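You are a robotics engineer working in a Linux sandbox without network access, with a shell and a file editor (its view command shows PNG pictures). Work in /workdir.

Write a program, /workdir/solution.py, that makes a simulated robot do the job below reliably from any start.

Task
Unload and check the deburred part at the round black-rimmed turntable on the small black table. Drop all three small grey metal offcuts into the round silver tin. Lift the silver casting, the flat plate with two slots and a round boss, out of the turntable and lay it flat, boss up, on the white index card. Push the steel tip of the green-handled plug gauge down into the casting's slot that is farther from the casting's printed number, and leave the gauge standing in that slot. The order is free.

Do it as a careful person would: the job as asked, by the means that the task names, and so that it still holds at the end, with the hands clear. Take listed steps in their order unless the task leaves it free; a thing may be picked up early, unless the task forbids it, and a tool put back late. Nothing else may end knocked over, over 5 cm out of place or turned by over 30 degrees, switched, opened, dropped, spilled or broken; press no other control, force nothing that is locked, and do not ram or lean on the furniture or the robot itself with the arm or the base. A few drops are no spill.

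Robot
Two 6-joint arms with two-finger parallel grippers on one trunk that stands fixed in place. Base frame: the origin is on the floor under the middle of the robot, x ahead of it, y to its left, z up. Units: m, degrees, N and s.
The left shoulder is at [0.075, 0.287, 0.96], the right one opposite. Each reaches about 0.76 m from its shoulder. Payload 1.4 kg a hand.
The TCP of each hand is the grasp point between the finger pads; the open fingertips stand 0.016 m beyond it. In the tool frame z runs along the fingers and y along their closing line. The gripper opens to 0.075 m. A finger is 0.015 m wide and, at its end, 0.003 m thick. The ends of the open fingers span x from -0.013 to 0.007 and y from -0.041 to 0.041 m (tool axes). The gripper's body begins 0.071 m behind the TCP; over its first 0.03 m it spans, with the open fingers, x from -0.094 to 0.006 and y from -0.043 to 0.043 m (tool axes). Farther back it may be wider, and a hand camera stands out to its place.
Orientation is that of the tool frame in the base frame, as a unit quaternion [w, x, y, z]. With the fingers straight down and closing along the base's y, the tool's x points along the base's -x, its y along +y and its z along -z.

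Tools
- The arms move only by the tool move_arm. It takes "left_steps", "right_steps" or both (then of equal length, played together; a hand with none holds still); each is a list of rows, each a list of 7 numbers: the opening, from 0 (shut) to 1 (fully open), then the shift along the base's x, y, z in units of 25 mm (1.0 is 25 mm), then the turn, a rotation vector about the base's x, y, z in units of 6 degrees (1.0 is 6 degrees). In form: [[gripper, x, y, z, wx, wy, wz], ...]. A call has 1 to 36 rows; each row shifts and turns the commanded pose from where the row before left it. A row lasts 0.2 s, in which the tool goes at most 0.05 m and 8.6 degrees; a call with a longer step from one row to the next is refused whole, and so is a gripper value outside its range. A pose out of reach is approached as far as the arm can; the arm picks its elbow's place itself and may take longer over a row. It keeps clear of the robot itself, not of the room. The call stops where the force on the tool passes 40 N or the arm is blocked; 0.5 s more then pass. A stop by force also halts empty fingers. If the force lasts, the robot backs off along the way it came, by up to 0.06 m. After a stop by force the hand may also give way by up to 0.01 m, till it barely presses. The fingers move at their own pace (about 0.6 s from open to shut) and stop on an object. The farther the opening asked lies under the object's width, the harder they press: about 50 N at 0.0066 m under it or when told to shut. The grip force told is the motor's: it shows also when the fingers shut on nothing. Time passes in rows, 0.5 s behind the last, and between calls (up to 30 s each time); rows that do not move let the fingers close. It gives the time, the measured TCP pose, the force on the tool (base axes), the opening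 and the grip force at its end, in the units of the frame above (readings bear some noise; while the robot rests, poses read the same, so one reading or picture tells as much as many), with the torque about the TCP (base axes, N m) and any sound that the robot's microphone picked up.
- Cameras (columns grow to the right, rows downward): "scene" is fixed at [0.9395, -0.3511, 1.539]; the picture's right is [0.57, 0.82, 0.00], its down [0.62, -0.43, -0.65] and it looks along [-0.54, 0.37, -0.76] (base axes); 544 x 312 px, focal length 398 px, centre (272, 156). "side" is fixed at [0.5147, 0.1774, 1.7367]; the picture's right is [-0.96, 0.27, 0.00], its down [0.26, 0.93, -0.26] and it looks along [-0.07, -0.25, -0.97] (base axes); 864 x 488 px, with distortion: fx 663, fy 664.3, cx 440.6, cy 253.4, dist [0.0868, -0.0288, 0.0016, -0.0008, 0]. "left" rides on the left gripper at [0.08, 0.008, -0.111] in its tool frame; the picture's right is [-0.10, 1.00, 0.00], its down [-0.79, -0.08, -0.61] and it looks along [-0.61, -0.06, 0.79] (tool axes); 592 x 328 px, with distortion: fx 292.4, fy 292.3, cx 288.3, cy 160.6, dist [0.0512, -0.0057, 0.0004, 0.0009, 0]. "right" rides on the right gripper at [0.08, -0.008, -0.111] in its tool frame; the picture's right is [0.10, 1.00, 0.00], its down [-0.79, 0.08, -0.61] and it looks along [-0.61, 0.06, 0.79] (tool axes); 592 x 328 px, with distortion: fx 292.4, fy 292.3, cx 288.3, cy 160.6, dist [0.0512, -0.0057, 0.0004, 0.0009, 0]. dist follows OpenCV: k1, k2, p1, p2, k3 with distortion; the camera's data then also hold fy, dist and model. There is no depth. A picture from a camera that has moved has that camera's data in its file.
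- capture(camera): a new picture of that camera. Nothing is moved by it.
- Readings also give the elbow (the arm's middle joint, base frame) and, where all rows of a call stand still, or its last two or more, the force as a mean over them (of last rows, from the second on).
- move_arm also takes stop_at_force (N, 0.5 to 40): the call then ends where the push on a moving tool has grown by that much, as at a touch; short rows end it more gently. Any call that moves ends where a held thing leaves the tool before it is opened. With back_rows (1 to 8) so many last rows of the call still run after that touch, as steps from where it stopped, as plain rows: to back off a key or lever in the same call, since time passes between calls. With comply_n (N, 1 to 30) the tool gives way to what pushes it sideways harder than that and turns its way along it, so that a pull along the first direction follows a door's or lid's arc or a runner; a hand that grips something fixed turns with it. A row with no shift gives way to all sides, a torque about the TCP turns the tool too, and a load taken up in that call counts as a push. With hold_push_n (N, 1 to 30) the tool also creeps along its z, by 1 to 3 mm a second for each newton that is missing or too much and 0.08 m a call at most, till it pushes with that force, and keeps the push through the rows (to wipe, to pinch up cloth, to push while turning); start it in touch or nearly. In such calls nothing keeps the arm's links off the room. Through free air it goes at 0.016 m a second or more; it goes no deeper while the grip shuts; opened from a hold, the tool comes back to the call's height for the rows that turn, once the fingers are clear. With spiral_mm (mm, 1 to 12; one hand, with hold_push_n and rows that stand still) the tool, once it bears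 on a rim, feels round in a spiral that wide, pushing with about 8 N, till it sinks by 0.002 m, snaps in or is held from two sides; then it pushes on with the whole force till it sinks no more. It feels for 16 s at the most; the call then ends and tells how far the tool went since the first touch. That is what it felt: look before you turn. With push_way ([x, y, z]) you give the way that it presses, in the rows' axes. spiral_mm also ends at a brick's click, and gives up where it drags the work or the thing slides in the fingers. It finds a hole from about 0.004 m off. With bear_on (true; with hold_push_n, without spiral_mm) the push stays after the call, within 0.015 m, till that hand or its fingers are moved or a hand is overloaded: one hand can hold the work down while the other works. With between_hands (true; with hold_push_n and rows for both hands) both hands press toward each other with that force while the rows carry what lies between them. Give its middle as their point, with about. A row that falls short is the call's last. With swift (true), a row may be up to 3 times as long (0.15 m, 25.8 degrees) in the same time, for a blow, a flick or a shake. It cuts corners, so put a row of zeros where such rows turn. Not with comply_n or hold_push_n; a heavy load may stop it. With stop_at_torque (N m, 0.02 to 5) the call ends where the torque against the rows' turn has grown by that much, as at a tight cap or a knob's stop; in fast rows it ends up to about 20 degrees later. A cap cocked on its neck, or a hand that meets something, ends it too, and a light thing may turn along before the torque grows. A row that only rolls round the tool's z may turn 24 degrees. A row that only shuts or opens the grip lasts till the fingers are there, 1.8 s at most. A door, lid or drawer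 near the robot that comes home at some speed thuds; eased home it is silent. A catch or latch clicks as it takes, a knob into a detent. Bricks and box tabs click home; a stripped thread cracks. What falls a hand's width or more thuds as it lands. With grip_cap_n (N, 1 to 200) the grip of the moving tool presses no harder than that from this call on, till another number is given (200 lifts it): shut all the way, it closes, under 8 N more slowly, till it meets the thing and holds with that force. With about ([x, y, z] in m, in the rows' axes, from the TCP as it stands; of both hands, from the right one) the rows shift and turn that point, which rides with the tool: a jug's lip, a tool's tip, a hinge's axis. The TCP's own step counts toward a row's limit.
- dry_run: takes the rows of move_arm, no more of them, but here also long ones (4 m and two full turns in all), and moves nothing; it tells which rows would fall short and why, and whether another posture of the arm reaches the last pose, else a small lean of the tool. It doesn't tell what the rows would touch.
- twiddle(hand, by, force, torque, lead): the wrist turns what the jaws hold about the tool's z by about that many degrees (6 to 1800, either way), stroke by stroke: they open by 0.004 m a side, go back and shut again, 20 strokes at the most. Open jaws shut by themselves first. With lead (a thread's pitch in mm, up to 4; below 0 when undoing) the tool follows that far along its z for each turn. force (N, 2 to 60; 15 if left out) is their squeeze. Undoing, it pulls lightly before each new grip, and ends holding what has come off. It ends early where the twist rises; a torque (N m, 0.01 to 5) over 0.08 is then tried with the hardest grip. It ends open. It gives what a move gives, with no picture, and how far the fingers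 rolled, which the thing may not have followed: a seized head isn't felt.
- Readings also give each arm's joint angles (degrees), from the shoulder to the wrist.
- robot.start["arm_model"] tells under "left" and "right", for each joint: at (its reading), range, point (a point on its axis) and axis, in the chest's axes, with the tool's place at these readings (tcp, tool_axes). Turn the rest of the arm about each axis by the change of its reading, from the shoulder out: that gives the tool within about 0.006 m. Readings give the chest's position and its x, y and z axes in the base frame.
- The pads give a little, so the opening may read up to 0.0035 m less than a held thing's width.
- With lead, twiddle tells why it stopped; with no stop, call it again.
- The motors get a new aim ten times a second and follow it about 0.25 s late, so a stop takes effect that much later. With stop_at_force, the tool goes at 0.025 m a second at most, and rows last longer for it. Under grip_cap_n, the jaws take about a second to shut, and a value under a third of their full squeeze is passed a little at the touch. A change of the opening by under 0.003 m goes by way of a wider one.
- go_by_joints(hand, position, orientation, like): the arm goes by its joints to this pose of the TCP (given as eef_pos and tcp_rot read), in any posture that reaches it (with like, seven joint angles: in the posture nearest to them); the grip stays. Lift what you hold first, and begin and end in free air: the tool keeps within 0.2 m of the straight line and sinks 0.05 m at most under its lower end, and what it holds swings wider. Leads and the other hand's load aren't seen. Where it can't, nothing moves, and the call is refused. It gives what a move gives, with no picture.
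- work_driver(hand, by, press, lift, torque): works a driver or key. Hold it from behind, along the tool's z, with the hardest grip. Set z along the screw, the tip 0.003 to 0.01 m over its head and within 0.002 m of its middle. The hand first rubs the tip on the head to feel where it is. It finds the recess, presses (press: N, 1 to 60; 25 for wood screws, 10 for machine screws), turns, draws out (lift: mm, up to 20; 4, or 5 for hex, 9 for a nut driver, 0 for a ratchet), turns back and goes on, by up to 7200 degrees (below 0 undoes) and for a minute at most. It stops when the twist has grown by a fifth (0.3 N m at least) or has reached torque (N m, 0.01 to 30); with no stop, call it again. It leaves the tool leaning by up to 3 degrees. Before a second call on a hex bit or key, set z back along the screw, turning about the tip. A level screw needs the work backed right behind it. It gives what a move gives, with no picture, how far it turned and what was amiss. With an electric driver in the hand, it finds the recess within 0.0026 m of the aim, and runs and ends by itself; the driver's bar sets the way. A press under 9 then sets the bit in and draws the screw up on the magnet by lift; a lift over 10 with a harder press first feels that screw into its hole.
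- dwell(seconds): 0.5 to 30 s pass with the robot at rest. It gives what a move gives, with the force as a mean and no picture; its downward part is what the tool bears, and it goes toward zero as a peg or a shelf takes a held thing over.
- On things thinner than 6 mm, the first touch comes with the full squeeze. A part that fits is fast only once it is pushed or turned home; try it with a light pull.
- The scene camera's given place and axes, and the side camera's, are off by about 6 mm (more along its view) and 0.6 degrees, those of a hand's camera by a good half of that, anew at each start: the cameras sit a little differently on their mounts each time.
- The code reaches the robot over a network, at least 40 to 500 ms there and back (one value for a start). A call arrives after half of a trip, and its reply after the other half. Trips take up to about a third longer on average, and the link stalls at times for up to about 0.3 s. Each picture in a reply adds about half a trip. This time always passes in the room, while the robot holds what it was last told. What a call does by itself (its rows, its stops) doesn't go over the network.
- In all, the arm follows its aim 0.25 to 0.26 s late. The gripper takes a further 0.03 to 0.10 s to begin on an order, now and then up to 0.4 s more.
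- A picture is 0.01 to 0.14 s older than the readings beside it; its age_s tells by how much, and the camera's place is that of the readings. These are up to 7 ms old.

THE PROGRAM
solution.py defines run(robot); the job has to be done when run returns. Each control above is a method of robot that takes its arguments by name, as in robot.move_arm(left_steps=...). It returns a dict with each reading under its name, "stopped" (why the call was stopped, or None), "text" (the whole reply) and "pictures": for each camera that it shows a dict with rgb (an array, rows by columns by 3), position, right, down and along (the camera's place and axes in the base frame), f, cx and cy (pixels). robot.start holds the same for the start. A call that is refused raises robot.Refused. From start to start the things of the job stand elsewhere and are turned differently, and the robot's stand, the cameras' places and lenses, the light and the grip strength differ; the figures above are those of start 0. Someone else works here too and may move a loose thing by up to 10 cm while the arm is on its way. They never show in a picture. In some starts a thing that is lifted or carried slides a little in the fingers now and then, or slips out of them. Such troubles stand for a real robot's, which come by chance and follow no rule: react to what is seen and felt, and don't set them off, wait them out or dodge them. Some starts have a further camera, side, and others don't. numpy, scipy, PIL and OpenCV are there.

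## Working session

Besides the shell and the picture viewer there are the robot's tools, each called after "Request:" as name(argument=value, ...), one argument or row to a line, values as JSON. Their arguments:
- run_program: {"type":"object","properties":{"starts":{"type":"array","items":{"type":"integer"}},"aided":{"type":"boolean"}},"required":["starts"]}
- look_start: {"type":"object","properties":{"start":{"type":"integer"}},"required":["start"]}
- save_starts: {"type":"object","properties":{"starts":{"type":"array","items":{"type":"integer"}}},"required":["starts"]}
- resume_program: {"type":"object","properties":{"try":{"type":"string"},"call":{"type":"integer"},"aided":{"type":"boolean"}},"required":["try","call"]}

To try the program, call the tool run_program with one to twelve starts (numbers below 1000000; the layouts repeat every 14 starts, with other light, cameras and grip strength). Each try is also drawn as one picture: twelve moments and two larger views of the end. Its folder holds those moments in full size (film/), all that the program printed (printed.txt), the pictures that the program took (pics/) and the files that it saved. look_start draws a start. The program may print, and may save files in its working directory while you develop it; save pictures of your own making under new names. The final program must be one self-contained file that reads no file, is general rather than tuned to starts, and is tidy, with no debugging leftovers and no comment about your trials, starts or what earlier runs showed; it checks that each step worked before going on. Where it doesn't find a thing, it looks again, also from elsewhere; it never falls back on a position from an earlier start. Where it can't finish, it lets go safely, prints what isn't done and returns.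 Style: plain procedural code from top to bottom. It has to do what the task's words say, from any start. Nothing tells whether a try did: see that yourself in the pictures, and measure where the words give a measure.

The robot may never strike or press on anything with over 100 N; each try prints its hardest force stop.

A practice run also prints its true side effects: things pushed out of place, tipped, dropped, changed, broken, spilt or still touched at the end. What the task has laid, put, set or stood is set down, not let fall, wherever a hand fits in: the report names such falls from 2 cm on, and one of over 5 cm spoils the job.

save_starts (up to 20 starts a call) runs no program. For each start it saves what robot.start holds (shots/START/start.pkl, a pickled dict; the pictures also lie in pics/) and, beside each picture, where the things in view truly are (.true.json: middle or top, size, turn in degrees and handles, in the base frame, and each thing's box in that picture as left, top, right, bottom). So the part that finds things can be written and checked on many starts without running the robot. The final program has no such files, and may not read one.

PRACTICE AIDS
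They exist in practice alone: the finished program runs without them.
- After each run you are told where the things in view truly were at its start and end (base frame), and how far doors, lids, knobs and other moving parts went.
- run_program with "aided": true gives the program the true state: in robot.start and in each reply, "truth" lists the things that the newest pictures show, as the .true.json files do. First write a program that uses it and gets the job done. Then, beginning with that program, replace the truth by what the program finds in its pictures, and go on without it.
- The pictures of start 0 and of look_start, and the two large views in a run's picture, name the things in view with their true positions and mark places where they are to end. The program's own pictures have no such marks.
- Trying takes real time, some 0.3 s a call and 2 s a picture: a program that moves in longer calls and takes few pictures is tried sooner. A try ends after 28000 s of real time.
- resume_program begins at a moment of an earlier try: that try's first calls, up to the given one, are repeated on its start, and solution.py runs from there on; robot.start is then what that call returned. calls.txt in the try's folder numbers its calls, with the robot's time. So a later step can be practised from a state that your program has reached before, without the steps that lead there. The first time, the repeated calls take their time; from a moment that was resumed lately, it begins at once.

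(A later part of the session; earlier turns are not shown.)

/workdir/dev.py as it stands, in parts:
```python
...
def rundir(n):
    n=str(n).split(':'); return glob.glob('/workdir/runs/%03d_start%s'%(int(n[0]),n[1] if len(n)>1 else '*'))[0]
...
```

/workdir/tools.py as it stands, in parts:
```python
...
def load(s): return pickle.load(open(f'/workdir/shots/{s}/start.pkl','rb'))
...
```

```bash
cd /workdir && cat dev.py ov.py mkres.py t12.py t14.py && ls runs && ls runs/010_start0 runs/010_start0/film
```

```text
import glob,time,sys,pickle,json
exec(''.join(open(f).read() for f in sorted(glob.glob('/workdir/src/[0-9]_*.py'))))
from tools import load,truth,sheet,save,up,gam,rd
np.set_printoptions(precision=2,suppress=True,linewidth=200,legacy='1.25')
def overlay(view,things,k=2,box=None,g=.7,occ=()):
    im=up(gam(view['rgb'],g),k).copy(); im[up(view['valid'].astype(np.uint8),k)==0]//=2
    for t in things:
        e=edge_points(view,t,[*things,*occ],3)
        for p in e['pixels']: cv2.circle(im,tuple(int(x) for x in ((p+.5)*k-.5).round()),0,(255,0,0) if t.get('kind')=='table' else (255,255,0),-1)
    if box is not None:
        P=(project(view,box)*k).astype(int); a=np.maximum(P.min(0),0); b=P.max(0); im=im[a[1]:b[1],a[0]:b[0]]
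    return im
NAMES={'finished casting':'casting','index card':'card','offcut tin':'tin','sprue offcut':'offcut','plug gauge':'gauge'}
def true_list(tr): return [(NAMES[t['name']],np.array(t['centre']),t['yaw']) for t in tr if t['name'] in NAMES]
import copy
def unstrip(c):
    c=copy.deepcopy(c)
    for t in c['things']: t['model']=MODELS[t['kind']]
    for a in c['arms'].values(): a['held']=None if a['held'] is None else c['things'][a['held']]
    return c
def rundir(n):
    n=str(n).split(':'); return glob.glob('/workdir/runs/%03d_start%s'%(int(n[0]),n[1] if len(n)>1 else '*'))[0]
def runlog(n):
    R=pickle.load(open(rundir(n)+'/log.pkl','rb')); V=[l for l in R['log'] if 'cam' in l]
    F=[f[:-5] for f in sorted(glob.glob(rundir(n)+'/pics/*.json'),key=lambda f:int(f.split('/')[-1].split('_')[0])) if '.true' not in f and '/000_' not in f][-len(V):]
    for l,f in zip(V,F): assert f.endswith(l['cam']); l['file']=f
    return R
def logview(n,l):
    v=make_view(rd(l['file'])); v['Tpic']=v['T']; v['T']=l['T']; v['valid']=np.unpackbits(l['valid'])[:v['valid'].size].reshape(v['valid'].shape)>0
    c=unstrip(l['cell'])
    if l['cam'] in c['arms']: v['pivot']=(v['T']@np.linalg.inv(c['arms'][l['cam']]['mount']))[:3,3]
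    return v,c
def mm(s): return '%s %s'%((np.array(s[:3])*1e3).round(1), np.degrees(s[3:]).round(2))
def fake_cell(s,offcuts=False):
    tr=true_list(truth(s)); c=[t for t in tr if t[0]=='casting'][0][1]; d=load(s)
    table=new_thing('table',pose((c[0]+.0015,c[1]+.0005,.74))); things=[table]
    for k,p,y in tr:
        T=flat_pose(p[0],p[1],.74,y)
        if k=='casting': T=raised(T,.056)@turned('y',3.3)
        if k=='offcut':
            T=raised(T,.004)
            if not offcuts: continue
        if k=='gauge': T=flat_pose(p[0],p[1],.747,y+90)@turned('y',-90)@pose(-UP*.0425)
        things.append(new_thing(k,T))
    cell={"robot": None, "arms": {}, "things": things, "cameras": {}, "surveys": 0, "offcuts left": 3, "empty spots": [], "number side": 1, "failed grasps": np.zeros((0,4,4))}
    for side, y in (("left", 0.3), ("right", -0.3)):
        cell["arms"][side] = dict(side=side, base=np.array([0.06, y, .96]), opening=FULL_OPENING, held=None, grip=None, load=0, load_point=np.zeros(3), droop=np.zeros(6), friction=FRICTION, samples=[], errors=ERROR_USUAL, seen_at=np.zeros((0, 4, 4)), local_errors=np.zeros((0, 6)))
    take_readings(cell,d)
    for side,a in cell['arms'].items():
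        a['mount']=np.linalg.inv(a['read'])@make_view(d['pictures'][side])['T']; a['read']=pose((.27,c[1]+.06 if side=='left' else -.42,.98))@hand_pose(0,0); a['command']=a['read']
    cell['room']=unstrip(pickle.load(open('/workdir/room.pkl','rb')))['room'] if False else room(table)
    return cell
def pose_txt(T): return '%s az %.0f lean %.0f side %.0f'%((T[:3,3]*1e3).round(),heading(T[:3,1])-90,np.degrees(np.arcsin(-T[2,0])),np.degrees(np.arcsin(T[2,1])))
from dev import *
n=sys.argv[1]; calls=[int(x) for x in sys.argv[2].split(',')]; k=float(sys.argv[3]) if len(sys.argv)>3 else 1
L={l['call']:l for l in runlog(n)['log'] if 'cam' in l}; ims=[]
for c in calls:
    v,cell=logview(n,L[c]); box=None
    if L[c]['cam'] in('scene','side'): box=apply(one(cell,'table')['T'],prism(TABLE_TOP,0,100)/1000)
    if len(sys.argv)>4: t=one(cell,sys.argv[4]); box=middle(t)+np.array(list(product((-1,1),repeat=3)))*(float(sys.argv[5]) if len(sys.argv)>5 else .05)
    ims.append(overlay(v,cell['things'],k,box))
save('v/a.png',sheet(ims,min(len(ims),max(1,1400//max(i.shape[1] for i in ims)))))
"""mkres.py RUN CALL -> prints code that restores the cell logged last at or before CALL"""
from dev import *
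import base64,zlib
R=pickle.load(open(rundir(sys.argv[1])+'/log.pkl','rb')); call=int(sys.argv[2])
l=[l for l in R['log'] if l['call']<=call][-1]; off=[x['offset'] for x in R['log'] if 'offset' in x][0]
print('# state of call',l['call'],l.get('mark'),file=sys.stderr)
print('''def restore(robot):
    import base64,zlib
    c,off=pickle.loads(zlib.decompress(base64.b64decode(%r)))
    cell=unstrip(c,robot); DBG['cell']=cell; DBG['calls']=%d
    if off is not None: DBG['offset']=off
    if 'left_eef_pos' in robot.start: take_readings(cell,robot.start)
    return cell
'''%(base64.b64encode(zlib.compress(pickle.dumps((l['cell'],off)))),call))
from dev import *
for run in ('8:11','8:1','8:9'):
  R=pickle.load(open(rundir(run)+'/log.pkl','rb'))
  cell=unstrip(R['log'][0]['cell'])
  for a in cell['arms'].values(): a['load_point']=np.zeros(3); a['errors']=a['errors']*0
  res=[]
  for c,k,r in R['moves']:
    take_readings(cell,r); L,Rr=[arm_body(a) for a in cell['arms'].values()]
    g=[[depth_outside(apply(a['T'],surface_points(a['model']['solids'],.02)),[b],.3).min() for b in Rr] for a in L]
    if np.min(g)<.09 and c not in range(12,22): print(run,c,(np.array(g)*1e3).round().astype(int).tolist(),'meet' in str(r))
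from dev import *
run,side,lo,hi=sys.argv[1],sys.argv[2],int(sys.argv[3]),int(sys.argv[4])
R=pickle.load(open(rundir(run)+'/log.pkl','rb')); arm=dict(side=side,base=np.array([.06,.3 if side=='left' else -.3,.96]))
cmd=unstrip(R['log'][0]['cell'])['arms'][side]['command']; import re
for c,k,r in R['moves']:
    w,x,y,z=r[side+'_tcp_rot']; T=pose(r[side+'_eef_pos'],Rotation.from_quat([x,y,z,w]).as_matrix())
    rows=k.get(side+'_steps',[]); m=r['stopped'] and re.search(r'row (\d+)',r['stopped'])
    for row in rows[:int(m.group(1))] if m else rows: cmd=nudge(cmd,np.r_[np.array(row[1:4])*.025,np.radians(np.array(row[4:])*6)])
    if lo<=c<=hi and rows:
        s=step_between(T,cmd); print(c,len(rows),'t',r['clock'],'q',joints_for(arm,T).round(1),'lead',(joints_for(arm,cmd)-joints_for(arm,T)).round(1),'%.1f mm %.1f deg'%(np.linalg.norm(s[:3])*1e3,np.degrees(np.linalg.norm(s[3:]))),'F',r[side+'_wrist_force'],r['stopped'] and r['stopped'][:50])
    if m: cmd=T
002_start0
003_start0
004_start1
005_start0
006_start0
007_start0
008_start1
008_start11
008_start9
009_start0
009_start3
010_start0
010_start1
runs/010_start0:
calls.txt
dbg.txt
film
film.png
log.pkl
pics
printed.txt
solution.py

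runs/010_start0/film:
00_0s.png
01_49s.png
02_73s.png
03_113s.png
04_136s.png
05_206s.png
06_252s.png
07_322s.png
08_363s.png
09_443s.png
10_467s.png
11_491s.png
```

```bash
cd /workdir && grep -v "view " runs/010_start0/dbg.txt | cut -c1-230 | sed -n 1,140p
```

```text
[0]  offset [-4.6  1.4  0. ]
[0]  mount [  80.6    5.2 -107.7]
[0]  mount [  78.4   -7.4 -105.9]
[0]  >> survey
[1]   travel left True n 1 to [270. 162. 980.] miss [ 0.   0.9 -0.8] [ 0.4 -0.1 -0. ] F [ 2.8 -2.5  2.2] w 75.0
[1]   plan_watch 0.1s ['[ 517. -251.  866.] az 6 lean 0 side 0']
[2]   travel right True n 1 to [ 517. -251.  866.] miss [0.4 0.8 1.3] [ 0.3 -0.1 -0.3] F [-13.3  -1.6  -1.7] w 75.0
[3]   plan_watch 0.1s ['[ 514. -121.  863.] az 22 lean 8 side 0']
[4]   travel right True n 1 to [ 514. -121.  863.] miss [ 3.2 -0.4  0.7] [-0.1 -0.6  0.2] F [4.3 0.8 2.3] w 75.0
[6]   travel right True n 1 to [ 270. -420.  980.] miss [-1.1  0.7 -0.8] [ 0.1  0.1 -0.1] F [ 0.6  2.  -1.4] w 75.0
[6]   plan_watch 0.1s ['[496.  85. 857.] az -27 lean 16 side 0']
[7]   travel left True n 1 to [496.  85. 857.] miss [ 2.8 -0.1  1.3] [-0.2 -0.4  0.2] F [-9.3  4.7 -2. ] w 75.0
[10]  survey
[10]    . table [651.  32. 740.] sure 0.00 unseen
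[10]    . casting [649.  30. 819.] sure 0.80 err[-0.6 -1.6 -0.3] yaw -135/-135.0 tilt 3.8/3
[10]    . tin [494. -51. 765.] sure 0.80 err[ 0.   0.5 -0.3] yaw -3/-135.0 tilt 0.1/0
[10]    . card [ 570. -167.  740.] sure 1.02 err[-0.4  0.5 -0.9] yaw 95/-85.0 tilt 0.0/0
[10]    . gauge [ 517. -284.  747.] sure 0.57 err[-0.9  0.4  0.1] yaw 4/-85.0 tilt 90.0/90
[10]    . offcut [503. 112. 744.] sure 0.66 err[ 0.2  0.8 -0.1] yaw 10/6.0 tilt 0.0/0
[10]    . offcut [ 505. -225.  744.] sure 0.60 err[ 0.4  0.9 -0.2] yaw -133/-135.0 tilt 0.0/0
[10]    . offcut [ 508. -179.  744.] sure 0.56 err[ 0.6  0.2 -0.1] yaw -112/-115.0 tilt 0.0/0
[10]  >> clear_offcuts
[10]   plan_offcut_grasp 1.1s ['left', '[501. 112. 758.] az 10 lean 8 side 0', 0.034]
[11]     travel left True n 1 to [497. 111. 818.] miss [-2.6 -0.3  0.3] [-0.2  0.6  0. ] F [-12.2   4.9  -0.4] w 75.0
[16]     move_straight left True n 1 to [499. 112. 778.] miss [-0.7  0.4  0.4] [-0.2  0.2 -0.2] F [-1.1  0.4  2. ] w 33.9
[22]     move_straight left True n 5 to [500. 110. 758.] miss [ 0.2 -0.9  0.9] [ 0.2 -0.1  0.2] F [ 5.4 -2.  -2. ] w 33.9
[22]    approach -> True
[23]   take offcut True w 11.9 err[-0.5 -1.7 -0.1] yaw 11/8.0 tilt 0.0/0 F [ 1.1 -0.6 -0.2]
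[24]   move_straight left True n 1 to [496. 109. 819.] miss [ 1.  1. -3.] [ 0.1  0.3 -0.1] F [ 6.3 -2.7 -2.9] w 11.9
[24]    plan_drop 0.5s ['[489. -48. 774.] az -39 lean 24 side 0', 0.05]
[25]    travel left True n 1 to [489. -48. 824.] miss [ 1.6 -0.3  1.3] [-0.1 -0.1  0.4] F [ 3.5 -1.8  0.6] w 11.9
[27]    move_straight left True n 1 to [489. -48. 774.] miss [0.3 0.2 0.8] [ 0.   0.1 -0.1] F [0.4 0.7 1.4] w 11.9
[30]    move_straight left True n 1 to [489. -48. 824.] miss [-3.6  2.  -9.2] [ 0.6  1.1 -0.1] F [ 0.9  1.  -2.3] w 23.9
[30]   drop_in_tin -> True
[30]   plan_offcut_grasp 1.0s ['right', '[ 508. -179.  758.] az 68 lean 0 side 0', 0.034]
[31]   travel left True n 1 to [270. 162. 980.] miss [-1.1 -0.5 -3. ] [-0.   0.2 -0.5] F [ 2.9 -1.4  1.5] w 23.9
[32]     travel right True n 1 to [ 508. -179.  817.] miss [-2.1  0.2 -0.2] [-0.1  0.2 -0. ] F [-4.8 -1.8  0.1] w 75.0
[37]     move_straight right True n 1 to [ 508. -180.  777.] miss [-0.7 -1.  -1.5] [-0.2  0.5 -0.1] F [0.8 0.3 2.2] w 34.4
[39]     move_straight right True n 1 to [ 508. -180.  757.] miss [-0.8  0.5  0.8] [-0.1 -0.1 -0. ] F [0.1 0.7 1.9] w 34.4
[39]    approach -> True
[40]   take offcut True w 11.9 err[-0.6 -0.2 -0.1] yaw -112/-115.0 tilt 0.0/1 F [-0.3  0.3  2.1]
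[41]   move_straight right True n 1 to [ 507. -180.  818.] miss [-0.4 -0.  -3.9] [-0.1  0.6  0.5] F [ 0.3 -0.1 -2. ] w 11.9
[41]    plan_drop 0.8s ['[491. -53. 773.] az 30 lean 16 side 0', 0.05]
[42]    travel right True n 1 to [491. -53. 823.] miss [-2.4 -1.5 -2.8] [-0.1  0.6  0.4] F [ 3.1  0.5 -0.4] w 11.9
[44]    move_straight right True n 1 to [490. -53. 773.] miss [1.2 1.  2.9] [ 0.2 -0.5 -0.2] F [-1.1 -0.8  1.6] w 11.9
[47]    move_straight right True n 1 to [490. -53. 823.] miss [-1.3 -0.3 -4.2] [-0.1  0.   0.2] F [ 0.5  0.5 -1.6] w 24.7
[47]   drop_in_tin -> True
[47]   plan_offcut_grasp 1.0s ['right', '[ 505. -225.  758.] az 47 lean 0 side 0', 0.034]
[48]     travel right True n 1 to [ 505. -225.  817.] miss [ 0.2  0.5 -0.3] [ 0.  -0.2 -0.1] F [-2.7  0.5  0.5] w 24.7
[53]     move_straight right True n 1 to [ 505. -225.  777.] miss [ 0.1 -1.   0.1] [-0.1  0.1  0.1] F [-2.1  2.   2.1] w 34.0
[55]     move_straight right True n 1 to [ 503. -224.  757.] miss [-0.  -0.6 -0.7] [-0.1  0.   0.1] F [-6.7 -1.4  1.5] w 34.0
[55]    approach -> True
[56]   take offcut True w 12.0 err[-2.3  1.8 -0.2] yaw -130/-134.0 tilt 0.0/0 F [-1.6 -1.1  2.2]
[57]   move_straight right True n 1 to [ 503. -224.  817.] miss [-0.6 -1.  -3. ] [0.  0.4 0. ] F [ 0.3  0.3 -1.8] w 12.0
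[57]    plan_drop 0.9s ['[491. -53. 772.] az 30 lean 16 side 0', 0.05]
[58]    travel right True n 1 to [491. -53. 822.] miss [ 0.1 -0.2 -1.1] [0.  0.1 0.1] F [-2.3 -0.9  0.3] w 12.0
[62]    move_straight right True n 3 to [491. -53. 772.] miss [0.5 1.8 3.4] [ 0.1 -0.4  0.1] F [-0.5 -0.7  6.5] w 12.0
[65]    move_straight right True n 1 to [491. -53. 822.] miss [-0.3  0.4 -5.9] [-0.3  0.3  0.1] F [ 0.3  0.1 -1.7] w 24.0
[65]   drop_in_tin -> True
[65]  clear_offcuts -> None
[65]  >> place_casting
[65]   plan_casting_grasp 1.4s ['left', '[614.  -5. 828.] az -45 lean 60 side 4']
[65]   plan_casting_place 0.2s [0.267, ['[ 542. -209.  777.] az -30 lean 60 side -0']]
[65]   plan_watch 10.6s ['[ 480. -325.  856.] az 60 lean 48 side 0']
[67]   travel right True n 1 to [ 480. -325.  856.] miss [-0.6 -0.3 -8.7] [-0.1  1.2  0.1] F [-5.2  4.4  0.2] w 74.9
[68]     travel left True n 1 to [597.  11. 868.] miss [-1.4  0.2  0.9] [ 0.3 -0.1  0.2] F [-4.7  2.   0.9] w 23.9
[73]     move_straight left True n 1 to [606.   3. 847.] miss [-0.2 -1.   0.3] [-0.3  0.1 -0.2] F [-5.3  2.7  1.8] w 59.8
[76]     move_straight left True n 2 to [614.  -5. 827.] miss [ 0.9 -0.4  0.6] [ 0.1 -0.2  0.1] F [-8.4  3.7  1.3] w 59.8
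[76]    approach -> True
[77]   take casting True w 39.6 err[-1.9 -1.8 -0.5] yaw -136/-135.0 tilt 3.8/3 F [-1.3  1.2  1.4]
[78]   !! stopped in row 20 (left hand): the arm was blocked; the commanded pose is now the measured one stops so far: 1 | stopped in row 20 (left hand): the arm was blocked; the commanded pose is now the measured one
[79]    !! None stops so far: 1
[80]    !! None stops so far: 1
[81]    !! None stops so far: 1
[82]    !! stopped in row 7 (left hand): the arm was blocked; the commanded pose is now the measured one stops so far: 2 | stopped in row 7 (left hand): the arm was blocked; the commanded pose is now the measured one
[82]   move_straight left False n 4 to [614.  -6. 863.] miss [-24.5  10.8 -29.8] [3.  7.2 0.3] F [-0.1  0.2 -1.5] w 39.5
[85]   measure_load True sup ['0.81/444', '0.76/111', '0.79/119'] err[-1.1 -1.  -1.2] yaw -135/-135.0 tilt 0.2/0 grip [-0.7  0.   2. ] [ 0.3 -6.4 -0.7] w 39.5
[85]   >> set_down_casting
[85]    plan_casting_place 0.2s [0.86, ['[ 530. -209.  778.] az -45 lean 54 side 1']]
[86]     !! None stops so far: 2
[87]     !! stopped in row 4 (left hand): the arm was blocked; the commanded pose is now the measured one stops so far: 3 | stopped in row 4 (left hand): the arm was blocked; the commanded pose is now the measured one
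[87]    travel left False n 2 to [ 530. -209.  853.] miss [-23.4  22.8 -64.9] [6.7 7.7 0.3] F [-0.5 -0.3 -3.4] w 39.6
[87]   set_down_casting -> False
[88]   !! None stops so far: 3
[89]   !! None stops so far: 3
[90]    !! None stops so far: 3
[90]   move_straight left True n 1 to [ 494. -173.  828.] miss [  2.    3.4 -16. ] [ 2.2 -0.4 -0.4] F [ 6.1 -7.1 -0.9] w 60.3
[94]   plan_casting_grasp 0.5s ['right', '[ 504. -182.  779.] az -46 lean 42 side 1']
[95]    !! None stops so far: 3
[95]   travel right True n 1 to [ 270. -420.  980.] miss [0.1 1.  0.8] [-0.   0.   0.1] F [ 0.2  0.7 -2.4] w 74.9
[95]   plan_casting_place 0.1s [0.0, ['[ 579. -215.  777.] az 10 lean 45 side 0']]
[95]   plan_watch 5.0s ['[567. -10. 865.] az -42 lean 40 side 0']
[96]   !! None stops so far: 3
[97]    !! None stops so far: 3
[97]   travel left True n 1 to [567. -10. 865.] miss [  5.1   1.7 -14.5] [ 1.9 -0.8 -1.2] F [-3.7  2.  -1.9] w 74.9
[98]      !! None stops so far: 3
[98]     travel right True n 1 to [ 493. -172.  819.] miss [2.2 0.4 3.4] [ 1.2  0.  -0.1] F [-2.8 -1.7  1.3] w 74.9
[102]     !! None stops so far: 3
[103]      !! None right hand out of reach, approached as far as the arm can: row 3 (row 3: the arm would meet the other arm; short by 0.003 m and 0.0 degrees) | stops so far: 3
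[103]     move_straight right False n 1 to [ 494. -172.  799.] miss [1.6 2.2 5.8] [ 0.1 -0.5  0.8] F [-3.1 -3.4  1.6] w 60.0
[104]      !! None stops so far: 3
[104]     move_straight right True n 1 to [ 484. -158.  845.] miss [-3.1 -1.4 -9.6] [-1.2  0.3 -0.1] F [ 1.1  0.  -2.2] w 60.0
[104]    approach -> False
[104]   take casting False w 60.0 err[-5.1  3.4  3.4] yaw -138/-136.0 tilt 2.9/2 F [ 1.1  0.  -2.2]
[104]   plan_casting_grasp 2.5s ['right', '[ 499. -177.  779.] az -48 lean 62 side 1']
[105]    !! None stops so far: 3
[105]   travel right True n 1 to [ 270. -420.  980.] miss [-1.2 -1.5 -5.2] [-0.5  0.1 -0.3] F [ 2.8 -0.5  0.9] w 60.0
[105]   plan_casting_place 0.1s [0.001, ['[ 575. -215.  777.] az 5 lean 65 side -0']]
[105]   plan_watch 4.6s ['[567. -10. 865.] az -42 lean 40 side 0']
[106]    !! None stops so far: 3
[106]   travel left True n 1 to [567. -10. 865.] miss [-0.9 -0.1  0.3] [ 0.2  0.  -0.1] F [ 5.  -3.1 -0.7] w 74.9
[107]      !! None stops so far: 3
[107]     travel right True n 1 to [ 483. -160.  819.] miss [ 1.2  2.7 -1.9] [-0.  -0.2  0.1] F [-1.7 -4.1  1.1] w 60.0
[111]      !! None right hand out of reach, approached as far as the arm can: row 2 (row 2: the arm would meet the other arm; short by 0.008 m and 1.0 degrees) | stops so far: 3
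[111]     move_straight right False n 1 to [ 494. -172.  799.] miss [-6.8 13.  11.5] [ 0.3 -0.6  1.5] F [-3.1 -3.7  1. ] w 60.0
[112]      !! None stops so far: 3
[112]     move_straight right True n 1 to [ 471. -141.  851.] miss [-0.7 -4.7 -7.3] [-1.4  1.2 -0.5] F [ 1.2 -0.5 -3.2] w 60.0
[112]    approach -> False
[112]   take casting False w 60.0 err[-0.9 -2.   3.3] yaw -140/-136.0 tilt 2.9/2 F [ 1.2 -0.5 -3.2]
[112]   plan_casting_grasp 2.8s ['right', '[ 502. -181.  779.] az -50 lean 22 side 1']
[113]    !! None stops so far: 3
[113]   travel right True n 1 to [ 270. -420.  980.] miss [ 0.2 -1.2 -1.4] [ 0.2  0.2 -0.1] F [ 4.1 -1.5  0. ] w 60.0
[113]   plan_casting_place 0.2s [0.0, ['[ 579. -215.  777.] az 10 lean 25 side 0']]
[113]   plan_watch 5.3s ['[536. -37. 867.] az -72 lean 40 side 0']
[114]    !! None stops so far: 3
[114]   travel left True n 1 to [536. -37. 867.] miss [ 6.9 -2.7  0.9] [ 0.3 -1.9  0.5] F [-5.6  3.6 -0.6] w 74.9
[115]      !! None stops so far: 3
[115]     travel right True n 1 to [ 496. -175.  819.] miss [ 2.6 -1.9  0.7] [-0.7  0.   0. ] F [-5.3 -3.2  0.5] w 60.0
[119]      !! None stops so far: 3
[120]      !! None stops so far: 3
[121]      !! None stops so far: 3
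[121]     move_straight right True n 3 to [ 499. -178.  799.] miss [-0.5 -1.5 -2.7] [-0.1  0.1 -0.4] F [-1.7 -1.8 -0.7] w 60.0
[123]      !! None stops so far: 3
[123]     move_straight right True n 1 to [ 503. -182.  779.] miss [-0.4  1.1  0.8] [-0.1 -0.2 -0.1] F [-2.1  0.3  0.6] w 60.0
[123]    approach -> True
[124]    !! None stops so far: 3
[124]   take casting True w 39.6 err[-2.2 -1.6  3.4] yaw -138/-136.0 tilt 2.9/2 F [-2.2  0.1  1.4]
[125]   !! None stops so far: 3
[126]    !! None stops so far: 3
[127]    !! None stops so far: 3
```

```bash
cd /workdir && python3 t14.py 10:0 left 76 90; python3 t14.py 10:0 right 123 150; echo; grep -n "blocked" runs/*/dbg.txt | cut -c1-160; grep -n "take casting" runs/009*/dbg.txt runs/010_start1/dbg.txt | cut -c1-100
```

```text
76 2 t 175.1 q [-26.5  52.1  69.6  -4.5  14.4  11.5] lead [-0.3  0.6 -0.3 -0.8 -0.2 -0.5] 3.9 mm 0.5 deg F [-8.4, 3.7, 1.3] None
77 1 t 176.7 q [-26.5  52.1  69.5  -4.6  14.7  11.1] lead [-0.3  0.6 -0.2 -0.7 -0.5 -0. ] 3.5 mm 0.4 deg F [-1.3, 1.2, 1.4] None
78 20 t 181.9 q [-26.6  52.1  69.5  -4.7  14.4  10.9] lead [-0.2 -2.2 -2.1 -8.  -0.3  1.7] 75.0 mm 12.8 deg F [-0.8, 0.3, 0.3] stopped in row 20 (left hand): the arm was blocked
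79 9 t 184.4 q [-26.2  49.2  69.9   0.3  14.6  11.4] lead [ 0.2 -3.4 -0.7 -0.2  0.7  0.2] 42.8 mm 4.3 deg F [7.7, -4.1, -9.4] None
80 7 t 186.5 q [-26.6  47.   69.9   5.8  15.5  10.2] lead [-0.3 -4.  -1.3 -6.   0.2  0.6] 76.6 mm 11.5 deg F [3.8, -2.1, -8.0] None
81 8 t 188.8 q [-26.4  48.   69.3   3.3  14.4  10.6] lead [ 0.1 -1.6 -2.4 -7.2 -0.2  1.1] 66.4 mm 11.5 deg F [-4.6, 1.9, -4.9] None
82 7 t 191.4 q [-26.6  47.9  70.    6.2  14.8  10.4] lead [ -0.2  -5.1  -1.7 -11.3  -0.2   2.1] 113.5 mm 18.7 deg F [-0.1, 0.2, -1.5] stopped in row 7 (left hand): the arm was blocked;
86 14 t 199.5 q [-48.7  67.2  27.8  26.2  -1.7  -4.4] lead [-0.2 -3.1  1.4 -4.1  0.4 -1.7] 41.5 mm 6.1 deg F [-6.4, 8.1, -5.3] None
87 4 t 201.5 q [-48.7  72.5  26.6  33.4  -2.4  -4.2] lead [-0.  -4.  -0.9 -7.2 -0.9 -0.5] 81.7 mm 12.2 deg F [-0.5, -0.3, -3.4] stopped in row 4 (left hand): the arm was blocked;
88 17 t 205.6 q [-48.7  73.5  25.8  33.4  -2.6  -3.6] lead [ 0.   5.6 -3.9  7.6  1.4 -1.5] 60.9 mm 9.5 deg F [2.1, -2.6, 1.3] None
89 1 t 206.7 q [-48.7  73.5  25.9  33.8  -2.7  -4.1] lead [ 0.1  5.6 -4.   7.2  1.6 -1. ] 58.7 mm 8.9 deg F [-3.4, 3.8, 2.8] None
90 7 t 208.8 q [-48.9  65.3  35.   34.3  -3.9  -2.7] lead [-0.1  1.9 -0.5  4.9  0.6 -0.9] 34.6 mm 6.3 deg F [6.1, -7.1, -0.9] None
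123 5 t 302.2 q [18.  44.7 74.1 47.9 19.6 63.4] lead [-1.6  5.1 -2.6  0.1  0.1 -0.3] 31.1 mm 3.0 deg F [-2.1, 0.3, 0.6] None
124 1 t 303.8 q [18.  44.8 74.  48.2 19.7 63. ] lead [-1.6  5.  -2.6 -0.1  0.1  0.1] 30.0 mm 2.8 deg F [-2.2, 0.1, 1.4] None
125 10 t 306.5 q [17.8 44.7 74.  48.1 19.6 62.9] lead [-1.4  2.7 -3.5 -2.8  0.   1. ] 28.4 mm 4.6 deg F [-3.8, -0.3, -3.4] None
126 9 t 309.0 q [18.4 41.9 71.3 53.9 19.6 63.2] lead [-1.2  0.1 -3.2 -2.3  0.8  1. ] 34.9 mm 6.2 deg F [0.2, -1.1, -9.7] None
127 3 t 310.3 q [18.  40.9 71.5 53.8 19.6 62.8] lead [-1.5  0.3 -3.3 -2.1  0.9  0.5] 34.3 mm 5.7 deg F [7.0, 2.6, -8.4] None
131 16 t 320.1 q [ 9.6 48.3 49.8 57.1 -0.1  0.2] lead [-0.8  0.5  0.1 -5.4  0.6  0.3] 22.5 mm 4.9 deg F [2.5, 0.5, -4.1] None
136 9 t 327.3 q [ 9.2 52.7 56.  47.3  0.1  0.1] lead [-0.7  1.9 -2.4 -3.8  1.2  0.4] 25.9 mm 4.7 deg F [-3.3, -0.8, -5.0] None
141 3 t 332.9 q [ 9.5 54.1 55.9 46.   0.8  0.4] lead [-0.5  1.4 -1.8 -4.3  1.2  0.9] 24.6 mm 5.1 deg F [-3.4, -0.7, -4.4] None
142 3 t 334.2 q [ 9.4 54.4 56.2 44.8  0.3  0.7] lead [-0.7  1.2 -0.6 -4.9  1.2  0.8] 21.8 mm 4.8 deg F [5.0, 0.3, -2.7] None
143 10 t 336.9 q [ 9.4 54.2 57.2 43.7  0.3  0.6] lead [-0.6  4.1 -0.8 -1.5  2.7  0.2] 33.9 mm 3.6 deg F [5.6, 1.0, 1.6] None
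144 1 t 338.9 q [ 9.4 54.1 57.2 43.8  0.2  0.6] lead [-0.6  4.2 -0.7 -1.5  2.8  0.1] 34.6 mm 3.7 deg F [-0.7, 0.2, -0.8] None
145 6 t 340.8 q [ 9.5 48.4 55.8 50.5  0.6  0.6] lead [-0.6  1.5  0.3 -2.4  2.2  0.2] 17.2 mm 2.6 deg F [1.8, 0.8, -2.0] None

runs/010_start0/dbg.txt:85:[78]   !! stopped in row 20 (left hand): the arm was blocked; the commanded pose is now the measured one stops so far: 1 | stopped in
runs/010_start0/dbg.txt:89:[82]    !! stopped in row 7 (left hand): the arm was blocked; the commanded pose is now the measured one stops so far: 2 | stopped in
runs/010_start0/dbg.txt:96:[87]     !! stopped in row 4 (left hand): the arm was blocked; the commanded pose is now the measured one stops so far: 3 | stopped i
runs/010_start1/dbg.txt:99:[94]   take casting True w 39.8 err[ 0.6 -1.3 -1.1] yaw -136/-135.0 tilt 
```

```bash
cd /workdir && grep -v "view \|stops so far: [0-9]*$" runs/010_start0/dbg.txt | cut -c1-200 | sed -n '/^\[124\]/,$p' | head -70
```

```text
[124]   take casting True w 39.6 err[-2.2 -1.6  3.4] yaw -138/-136.0 tilt 2.9/2 F [-2.2  0.1  1.4]
[127]   move_straight right True n 2 to [ 501. -181.  814.] miss [ 1.7 -1.   2.1] [ 0.2 -0.4 -0.1] F [ 7.   2.6 -8.4] w 39.6
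[130]   measure_load True sup ['0.85/471', '0.40/102', '0.18/42'] err[-0.2 -4.5 -0.5] yaw -136/-135.0 tilt 2.3/2 grip [-2.5  0.1  5.2] [-1.1 -3.6 -1.6] w 39.6
[130]   >> set_down_casting
[130]    plan_casting_place 0.1s [0.0, ['[ 574. -216.  781.] az 8 lean 22 side -1']]
[131]    travel right True n 1 to [ 574. -216.  856.] miss [-0.2  2.8 -1.7] [ 0.6 -0.4  0.3] F [ 2.5  0.5 -4.1] w 39.7
[135]    measure_load True sup ['0.59/159', '0.82/470', '0.66/81', '0.61/61'] err[ 0.  -1.9  0.1] yaw -80/-80.0 tilt 1.0/0 grip [ 0.   0.  -0.1] [ 0.7 -0.   0.1] w 39.7
[135]    plan_casting_place 0.1s [0.0, ['[ 574. -216.  780.] az 9 lean 21 side -0']]
[136]    move_straight right True n 1 to [ 574. -216.  795.] miss [-1.7 -1.  -1. ] [ 0.   0.  -0.1] F [-3.3 -0.8 -5. ] w 39.7
[140]    measure_load True sup ['0.58/159', '0.87/472', '0.81/76', '0.92/41'] err[-0.5 -1.7  0.6] yaw -80/-80.0 tilt 0.5/1 grip [ 0.1 -0.6  0.1] [-0.7  0.2 -0.2] w 39.7
[141]    move_straight right True n 1 to [ 574. -216.  786.] miss [ 0.8  0.1 -1.7] [-0.2  0.3  0.1] F [-3.4 -0.7 -4.4] w 39.7
[142]    move_straight right True n 1 to [ 574. -216.  779.] miss [3.2 1.3 2.2] [ 0.4 -0.2  0. ] F [ 5.   0.3 -2.7] w 39.7
[142]   set_down_casting -> True
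[145]   move_straight right True n 1 to [ 569. -215.  828.] miss [ 3.7 -0.3  5.1] [-0.1 -0.7 -0. ] F [ 1.8  0.8 -2. ] w 59.6
[149]  place_casting -> None
[149]  >> stand_gauge
[149]   plan_gauge_grasp 0.1s [7.437, ['right', '[-39.   0.  70.] az 0 lean 35 side 0']]
[149]   plan_gauge_turn 7.0s ['right', '[-41.   0.  20.] az 0 lean 78 side 0', '[ 541. -324.  747.] az -60 lean -90 side 0']
[149]   >> turn_gauge
[150]    travel left True n 1 to [270. 162. 980.] miss [-6.5  2.  -9.5] [-2.3  1.4  0.5] F [ 3.5 -1.5  0.4] w 74.9
[152]      travel right True n 2 to [ 511. -285.  798.] miss [ 1.4 -0.5  2.6] [-0.1 -0.4  0. ] F [-1.8 -0.7  1.1] w 59.6
[157]      move_straight right True n 1 to [ 513. -285.  778.] miss [-3.1  0.7 -1.4] [ 0.1  0.7 -0.1] F [-3.1  0.   2. ] w 36.0
[161]      move_straight right True n 3 to [ 516. -285.  758.] miss [ 0.7 -0.6 -0.3] [-0.1 -0.2 -0.2] F [ 1.7  0.1 -2.8] w 36.0
[161]     approach -> True
[162]    take gauge True w 14.6 err[-0.8  1.1  0. ] yaw 7/-85.0 tilt 90.0/90 F [3.8 0.3 0.1]
[165]    move_straight right True n 3 to [ 516. -284.  777.] miss [-1.1 -0.1 -1.1] [0.1 0.2 0.1] F [-1.4  0.1  1.2] w 14.6
[166]    travel right True n 1 to [ 519. -285.  777.] miss [-2.   0.4  1.1] [-0.2  1.1  0. ] F [-5.5  1.1 -0.1] w 14.8
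[170]    move_straight right True n 3 to [ 519. -285.  757.] miss [ 0.9  0.1 -0.2] [ 0.1 -0.2 -0. ] F [ 4.9  0.  -0.9] w 14.8
[173]    move_straight right True n 1 to [ 517. -281.  797.] miss [-3.2 -1.4 -5.7] [0.  0.5 0.1] F [-1.1 -0.7 -1.8] w 35.9
[174]   turn_gauge -> None
[174]   plan_gauge_grasp 0.0s [0.012, ['right', '[57. -0. 53.] az -180 lean 55 side -0']]
[174]   plan_watch 1.2s ['[549. -33. 854.] az -87 lean 48 side 0']
[175]   travel left True n 1 to [549. -33. 854.] miss [-9.5 -2.2 -5.2] [ 3.7  0.2 -0.1] F [-8.5  3.3 -0.6] w 74.9
[176]     travel right True n 1 to [ 497. -245.  798.] miss [-0.8 -1.7 -1.2] [ 1.3 -0.1 -0. ] F [ 0.  -0.3  2. ] w 35.9
[180]     move_straight right True n 1 to [ 500. -251.  778.] miss [-1.  -3.6  0.3] [ 0.2  0.1 -0.2] F [-2.5 -0.3  2.6] w 35.9
[182]     move_straight right True n 1 to [ 503. -258.  758.] miss [-0.3  0.  -0.3] [-0.3  0.6  0.3] F [-3.  -1.2  3.7] w 35.9
[182]    approach -> True
[183]   take gauge True w 14.8 err[-1.   0.5 -0.1] yaw 125/-149.0 tilt 90.0/90 F [-3.4 -0.8  2.1]
[184]   move_straight right True n 1 to [ 503. -258.  788.] miss [-1.9  1.8 -2.3] [0.4 0.4 0.2] F [ 1.  -0.4 -3.5] w 14.8
[185]   measure_load True sup ['0.74/81'] err[-1.3  1.  -1.3] yaw -175/-149.0 tilt 90.3/89 grip [-0.2  0.2  0.3] [0.8 1.  0.5] w 14.8
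[185]   >> insert_gauge
[187]    travel right True n 2 to [ 538. -147.  855.] miss [-0.8  1.  -1.3] [ 0.2  0.3 -0.1] F [ 1.5  1.2 -3.6] w 14.8
[191]    measure_load True sup ['0.73/54', '0.52/82', '0.53/13', '0.50/14'] err[-0.   1.   0.1] yaw -161/110.0 tilt 0.3/1 grip [ 0.   0.4 -1.9] [-0.2  0.2 -0.3] w 14.8
[197]    move_straight right True n 6 to [ 539. -148.  842.] miss [-0.4  0.2  0.3] [ 0.1 -0.1 -0. ] F [ 2.3  0.4 -2.2] w 14.8
[201]    measure_load True sup ['0.67/49', '0.50/81', '0.41/13', '0.51/12'] err[-0.6  0.7  0.3] yaw -161/110.0 tilt 1.5/1 grip [-0.2 -0.5 -0.4] [-0.8 -1.3 -0.4] w 14.8
[204]    move_straight right True n 3 to [ 541. -147.  837.] miss [ 0.6 -0.3  0.2] [-0.1 -0.1 -0. ] F [ 3.3  1.1 -3.4] w 14.8
[208]    measure_load True sup ['0.69/49', '0.51/82', '0.48/13', '0.52/11'] err[-0.1  0.7  0.9] yaw -161/110.0 tilt 0.3/1 grip [-0.  -0.4 -0.1] [ 0.4 -0.4  0.4] w 14.8
[209]    move_straight right True n 1 to [ 541. -146.  827.] miss [ 0.4 -0.8  0.7] [0.1 0.  0. ] F [ 0.2 -1.7  2. ] w 14.8
[209]    tip [0.7 0.2 8.7] tilt 0.1 err[-0.4  0.4 -0.6] yaw -161/110.0 tilt 0.1/1
[210]    move_straight right True n 1 to [ 542. -146.  823.] miss [ 0.2 -0.4  1.1] [ 0.1  0.  -0. ] F [-0.1 -0.5  1.5] w 14.8
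[214]    measure_load True sup ['0.69/42', '0.50/77', '0.46/10', '0.37/7'] err[0.  1.  0.4] yaw -162/110.0 tilt 0.8/1 grip [ 0.4  0.5 -0. ] [0.6 0.7 0. ] w 14.8
[214]    tip [0.6 0.3 4.7] tilt 0.8 err[0.  1.  0.4] yaw -162/110.0 tilt 0.8/1
[215]    move_straight right True n 1 to [ 541. -147.  813.] miss [1.5 0.7 4.2] [-0.2 -0.1  0.1] F [ 1.1 -0.2  3.9] w 14.8
[219]    measure_load True sup ['0.69/37', '0.50/71', '0.49/9', '0.32/6'] err[-0.5  0.6 -0.2] yaw -162/110.0 tilt 0.5/0 grip [-0.1  0.3 -0.5] [ 0.3 -0.2  0.1] w 14.8
[219]    tip [ 0.1  1.5 -0.9] tilt 0.5 err[-0.5  0.6 -0.2] yaw -162/110.0 tilt 0.5/0
[220]    move_straight right True n 1 to [ 543. -147.  818.] miss [0.6 1.  0.3] [-0.1 -0.   0.3] F [-6.4 -1.1  2.6] w 14.8
[224]    measure_load True sup ['0.73/38', '0.49/71', '0.50/9', '0.39/7'] err[-1.5  1.  -0.3] yaw -161/111.0 tilt 0.7/0 grip [0.3 0.8 0.2] [-0.2 -0.1 -0.9] w 14.8
[224]    tip [-2.   1.9 -1. ] tilt 0.7 err[-1.5  1.  -0.3] yaw -161/111.0 tilt 0.7/0
[224]   insert_gauge -> True
[227]   move_straight right True n 1 to [ 529. -151.  849.] miss [3.8 1.5 5. ] [ 0.5 -1.1  0.2] F [ 3.8  2.7 -2.6] w 35.9
[231]  stand_gauge -> None
[232]  travel left True n 1 to [270. 162. 980.] miss [-2.1 -3.5 -7.7] [-3.3  1.4  1.5] F [-0.4 -0.9 -1.1] w 74.9
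[233]  travel right True n 1 to [ 270. -420.  980.] miss [ 3.9 -0.3  2.1] [-0.8 -1.6  0.2] F [ 2.1 -0.4 -0.4] w 35.9
[233]  clock 490s real 1555s cpu 184s
```

```bash
cd /workdir && python3 t14.py 10:1 left 93 125; echo; for r in 9:0 9:3; do echo $r; python3 t14.py $r left 0 200 | awk '{print}' | cut -c1-170 | tail -28; done
```

```text
93 5 t 241.0 q [-13.4  54.9  64.2   4.7  25.9  19.7] lead [-0.3  0.7 -0.5 -0.5 -0.3 -0.4] 4.7 mm 0.3 deg F [-6.3, 2.8, 2.3] None
94 1 t 242.3 q [-13.4  54.9  64.2   4.7  25.9  19.5] lead [-0.3  0.7 -0.5 -0.6 -0.3 -0.3] 4.8 mm 0.2 deg F [-6.3, 2.2, 2.1] None
95 19 t 247.1 q [-13.5  55.   63.4   5.1  25.7  19.7] lead [-0.3 -2.2 -1.6 -7.8  0.3  1. ] 67.9 mm 12.1 deg F [-9.5, 2.8, -4.8] None
96 9 t 250.0 q [-13.3  51.7  61.7  10.3  26.   19.3] lead [ 0.  -4.5 -2.  -7.1  0.8  1.1] 91.8 mm 14.1 deg F [0.6, 0.0, -9.0] None
100 13 t 258.5 q [-42.4  72.1  23.7  28.8 -28.  -18.8] lead [-0.4 -2.2 -1.8 -5.6 -2.9  1.1] 61.5 mm 9.5 deg F [4.7, -3.4, -6.7] None
105 8 t 266.6 q [-42.2  75.8  28.3  20.1 -27.  -18.3] lead [ 0.1 -2.2 -0.9 -6.  -1.5  1.5] 56.9 mm 8.7 deg F [7.8, -8.1, -7.5] None
110 4 t 274.2 q [-41.8  77.4  27.3  19.7 -26.4 -18.6] lead [ 0.1 -2.  -2.2 -6.1 -2.   0.9] 65.7 mm 10.1 deg F [-12.4, 11.1, -2.6] None
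111 3 t 275.9 q [-42.1  78.   26.9  19.1 -27.1 -18.9] lead [-0.1 -1.5 -2.4 -6.3 -2.8  1. ] 62.4 mm 10.2 deg F [-2.0, 2.3, -3.8] None
112 18 t 280.5 q [-42.1  78.8  26.9  18.6 -27.5 -18.9] lead [-0.1  0.7 -0.7 -0.7 -0.4 -0.2] 2.7 mm 0.9 deg F [-8.1, 7.4, 0.9] None
113 1 t 282.7 q [-42.3  78.9  26.6  18.9 -27.7 -18.8] lead [ 0.   0.6 -0.3 -1.  -0.2 -0.3] 2.9 mm 1.0 deg F [-0.1, -0.6, 0.3] None
114 7 t 285.1 q [-43.5  65.3  43.6  15.4 -28.8 -19.4] lead [-0.4 -0.7 -0.6  0.4 -0.7 -0.7] 12.6 mm 1.4 deg F [6.2, -4.8, -1.7] None
119 18 t 304.1 q [-8.1 -4.5 94.5 89.  -0.6 -8.7] lead [-0.2 -0.7  0.7 -0.2  0.2 -0. ] 3.0 mm 0.3 deg F [3.4, -1.0, 0.4] None

9:0
6 12 t 31.7 q [-26.3  47.   51.   64.3   0.1   0.5] lead [ 0.2  0.4  0.1 -0.6  0.3  0.3] 4.1 mm 0.3 deg F [-6.0, 2.0, 0.0] None
10 12 t 42.2 q [-40.5  10.6  79.2  87.1   0.2 -41.5] lead [-0.2 -0.6  0.2  0.5  0.2 -0.5] 4.4 mm 0.4 deg F [2.8, -1.9, 0.9] None
9:3
1 6 t 16.8 q [-21.7   0.4  89.9  88.5   0.1 -21.9] lead [ 0.2 -0.9  0.7 -0.4 -0.4  0.5] 2.7 mm 0.9 deg F [2.9, -2.5, 1.8] None
7 11 t 33.0 q [-16.8  53.8  37.2  87.4  -0.3  -0.1] lead [ 0.2  0.7 -0.4  0.1 -0.   0.6] 3.8 mm 0.5 deg F [-6.3, 2.0, -1.2] None
11 11 t 43.4 q [-23.2   0.9  89.8  89.7  -1.  -25.9] lead [-0.  -0.8  0.4  0.4 -0.2 -0.4] 3.9 mm 0.4 deg F [4.1, -0.5, 1.0] None
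13 15 t 51.7 q [-14.2  33.2  91.8   0.1  22.4  17.6] lead [ 0.2  0.6 -0.3 -0.4  0.5  0.3] 2.8 mm 0.4 deg F [-2.8, 1.4, 1.4] None
17 1 t 55.7 q [-14.2  33.2  91.7   0.1  22.7  17.8] lead [ 0.2  0.5 -0.1 -0.4  0.2  0.1] 3.0 mm 0.1 deg F [-3.6, 1.0, 1.5] None
18 5 t 57.5 q [-14.7  37.7  90.6  -3.6  23.   15.9] lead [-0.1  0.6 -0.3 -0.4  0.3 -0.5] 3.5 mm 0.5 deg F [-1.5, 0.8, 2.0] None
20 5 t 61.5 q [-15.8  42.   87.4  -3.3  22.7  16.4] lead [-0.   0.7 -0.7  0.2  0.1  0.3] 3.2 mm 0.3 deg F [-4.0, 1.4, 1.7] None
21 2 t 62.6 q [-15.6  42.1  86.6  -3.4  23.   16.7] lead [ 0.1  0.7 -0.2 -0.6  0.2 -0.1] 3.2 mm 0.2 deg F [-3.1, 0.7, 1.1] None
22 2 t 63.8 q [-15.8  42.2  87.1  -4.   22.9  16.1] lead [-0.   0.6  0.4 -0.1  0.1 -0.3] 8.4 mm 1.0 deg F [1.2, 0.3, 1.3] None
23 1 t 65.5 q [-15.8  42.2  87.1  -4.   22.8  16.2] lead [-0.1  0.6  0.4 -0.2  0.1 -0.3] 8.4 mm 1.0 deg F [0.2, -0.3, 1.6] None
26 17 t 71.8 q [-15.8  42.1  87.4  -4.9  22.9  16.1] lead [-0.1 -1.8 -1.5 -5.9  0.4  1. ] 53.5 mm 9.7 deg F [2.2, 0.1, -5.3] None
29 9 t 76.6 q [-15.6  37.7  85.8   1.5  22.6  16.4] lead [ 0.1 -3.8 -2.5 -6.4  0.8  1.6] 81.9 mm 13.4 deg F [-0.8, 0.3, -10.8] None
35 10 t 84.9 q [-13.9  38.2  95.8 -20.8  27.9  11.2] lead [ 0.1 -1.7 -1.5 -8.7  1.   1.1] 63.0 mm 12.5 deg F [-1.2, -0.9, -2.3] None
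36 3 t 86.3 q [-14.1  38.1  95.5 -21.5  27.5  11.4] lead [ 0.3 -3.8 -2.5 -8.8  0.9  1.6] 91.9 mm 16.0 deg F [0.7, -0.3, -10.0] None
42 10 t 94.3 q [-15.7  37.   85.    2.4  23.3  15.8] lead [-0.1 -1.7 -2.3 -6.4  0.4  1.7] 60.9 mm 11.2 deg F [-5.3, 2.5, -5.2] None
48 8 t 101.8 q [-16.7  38.6  77.   16.9  19.5  18.7] lead [-0.2 -1.5 -3.  -4.9 -0.4  1.4] 58.6 mm 10.0 deg F [-6.1, 2.3, -5.9] None
```

```bash
cd /workdir && cat > t15.py <<'E'
from dev import *
run,side,lo,hi=sys.argv[1],sys.argv[2],int(sys.argv[3]),int(sys.argv[4])
R=pickle.load(open(rundir(run)+'/log.pkl','rb'))
for c,k,r in R['moves']:
    rows=np.array(k.get(side+'_steps',[]))
    if lo<=c<=hi and len(rows):
        print(c,len(rows),'pos',np.array(r[side+'_eef_pos'])*1e3,'sum',rows[:,1:4].sum(0)*25,rows[:,4:].sum(0)*6,r['stopped'])
        if r['stopped']: print((rows[:,1:]*[25,25,25,6,6,6]).round(1)[-8:])
E
python3 t15.py 10:0 left 77 90; grep -n "^ *8[0-9]\|^ *7[6-9]" runs/010_start0/calls.txt | cut -c1-200 | head -20
```

```text
77 1 pos [612.6 -14.1 844.1] sum [ 0. -0.  0.] [ 0.  0. -0.] None
78 20 pos [612.9 -14.4 844.7] sum [ 26.31 -11.62  72.15] [ -4.36 -11.81  -0.4 ] stopped in row 20 (left hand): the arm was blocked; the commanded pose is now the measured one
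[[ 1.3 -0.6  3.6 -0.2 -0.6 -0. ]
 [ 1.3 -0.6  3.6 -0.2 -0.6 -0. ]
 [ 1.3 -0.6  3.6 -0.2 -0.6 -0. ]
 [ 1.3 -0.6  3.6 -0.2 -0.6 -0. ]
 [ 1.3 -0.6  3.6 -0.2 -0.6 -0. ]
 [ 1.3 -0.6  3.6 -0.2 -0.6 -0. ]
 [ 1.3 -0.6  3.6 -0.2 -0.6 -0. ]
 [ 1.3 -0.6  3.6 -0.2 -0.6 -0. ]]
79 9 pos [606.4  -6.3 856. ] sum [ 1.09  5.02 53.27] [-0.56 -1.8  -0.5 ] None
80 7 pos [591.8  -7.8 861.4] sum [ -0.88 -12.44  35.66] [-2.44 -2.72 -0.89] None
81 8 pos [602.7  -6.4 862.7] sum [ 17.5    4.25 -11.67] [ 0.36 -2.61  1.64] None
82 7 pos [590.9  -4.4 851.2] sum [-3.92 -4.69 35.46] [-1.24 -3.61 -1.11] stopped in row 7 (left hand): the arm was blocked; the commanded pose is now the measured one
[[ -0.    0.   -0.    0.   -0.    0. ]
 [ -4.9   1.5 -14.2   1.3   2.4  -0.3]
 [ -2.1  -3.8  33.8  -1.5  -3.2  -0.5]
 [  1.2  -0.8   5.2  -0.3  -0.9  -0.1]
 [  0.9  -1.    6.   -0.4  -1.   -0.1]
 [  0.6  -0.4   3.1  -0.2  -0.6  -0.1]
 [  0.3  -0.2   1.6  -0.1  -0.3  -0. ]]
86 14 pos [ 521.2 -223.3  878.6] sum [ -66.97 -230.04   67.29] [-9.   -1.24 -0.75] None
87 4 pos [ 504.1 -199.5  805.1] sum [  4.04  10.96 -38.98] [5.29 1.67 1.41] stopped in row 4 (left hand): the arm was blocked; the commanded pose is now the measured one
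[[ -2.4   5.2 -33.2   3.4   2.1   0.2]
 [  2.    1.6  -3.    1.   -0.2   0.5]
 [  4.    3.6  -1.8   0.6  -0.1   0.6]
 [  0.5   0.5  -0.9   0.3  -0.1   0.1]]
88 17 pos [ 505.  -199.2  798.8] sum [-21.62  18.49 -59.91] [ 6.12  7.41 -0.21] None
89 1 pos [ 503.4 -198.2  797.3] sum [0. 0. 0.] [0. 0. 0.] None
90 7 pos [ 492.8 -182.5  825.7] sum [-5.61 11.44 52.59] [ 0.91 -2.68 -0.16] None
76:76 175.1 s move_arm
77:77 176.7 s move_arm
78:78 181.9 s move_arm
79:79 184.4 s move_arm
80:80 186.5 s move_arm
81:81 188.8 s move_arm
82:82 191.4 s move_arm
83:83 191.6 s capture
84:84 192.8 s capture
85:85 193.1 s capture
86:86 199.5 s move_arm
87:87 201.5 s move_arm
88:88 205.6 s move_arm
89:89 206.7 s move_arm
```

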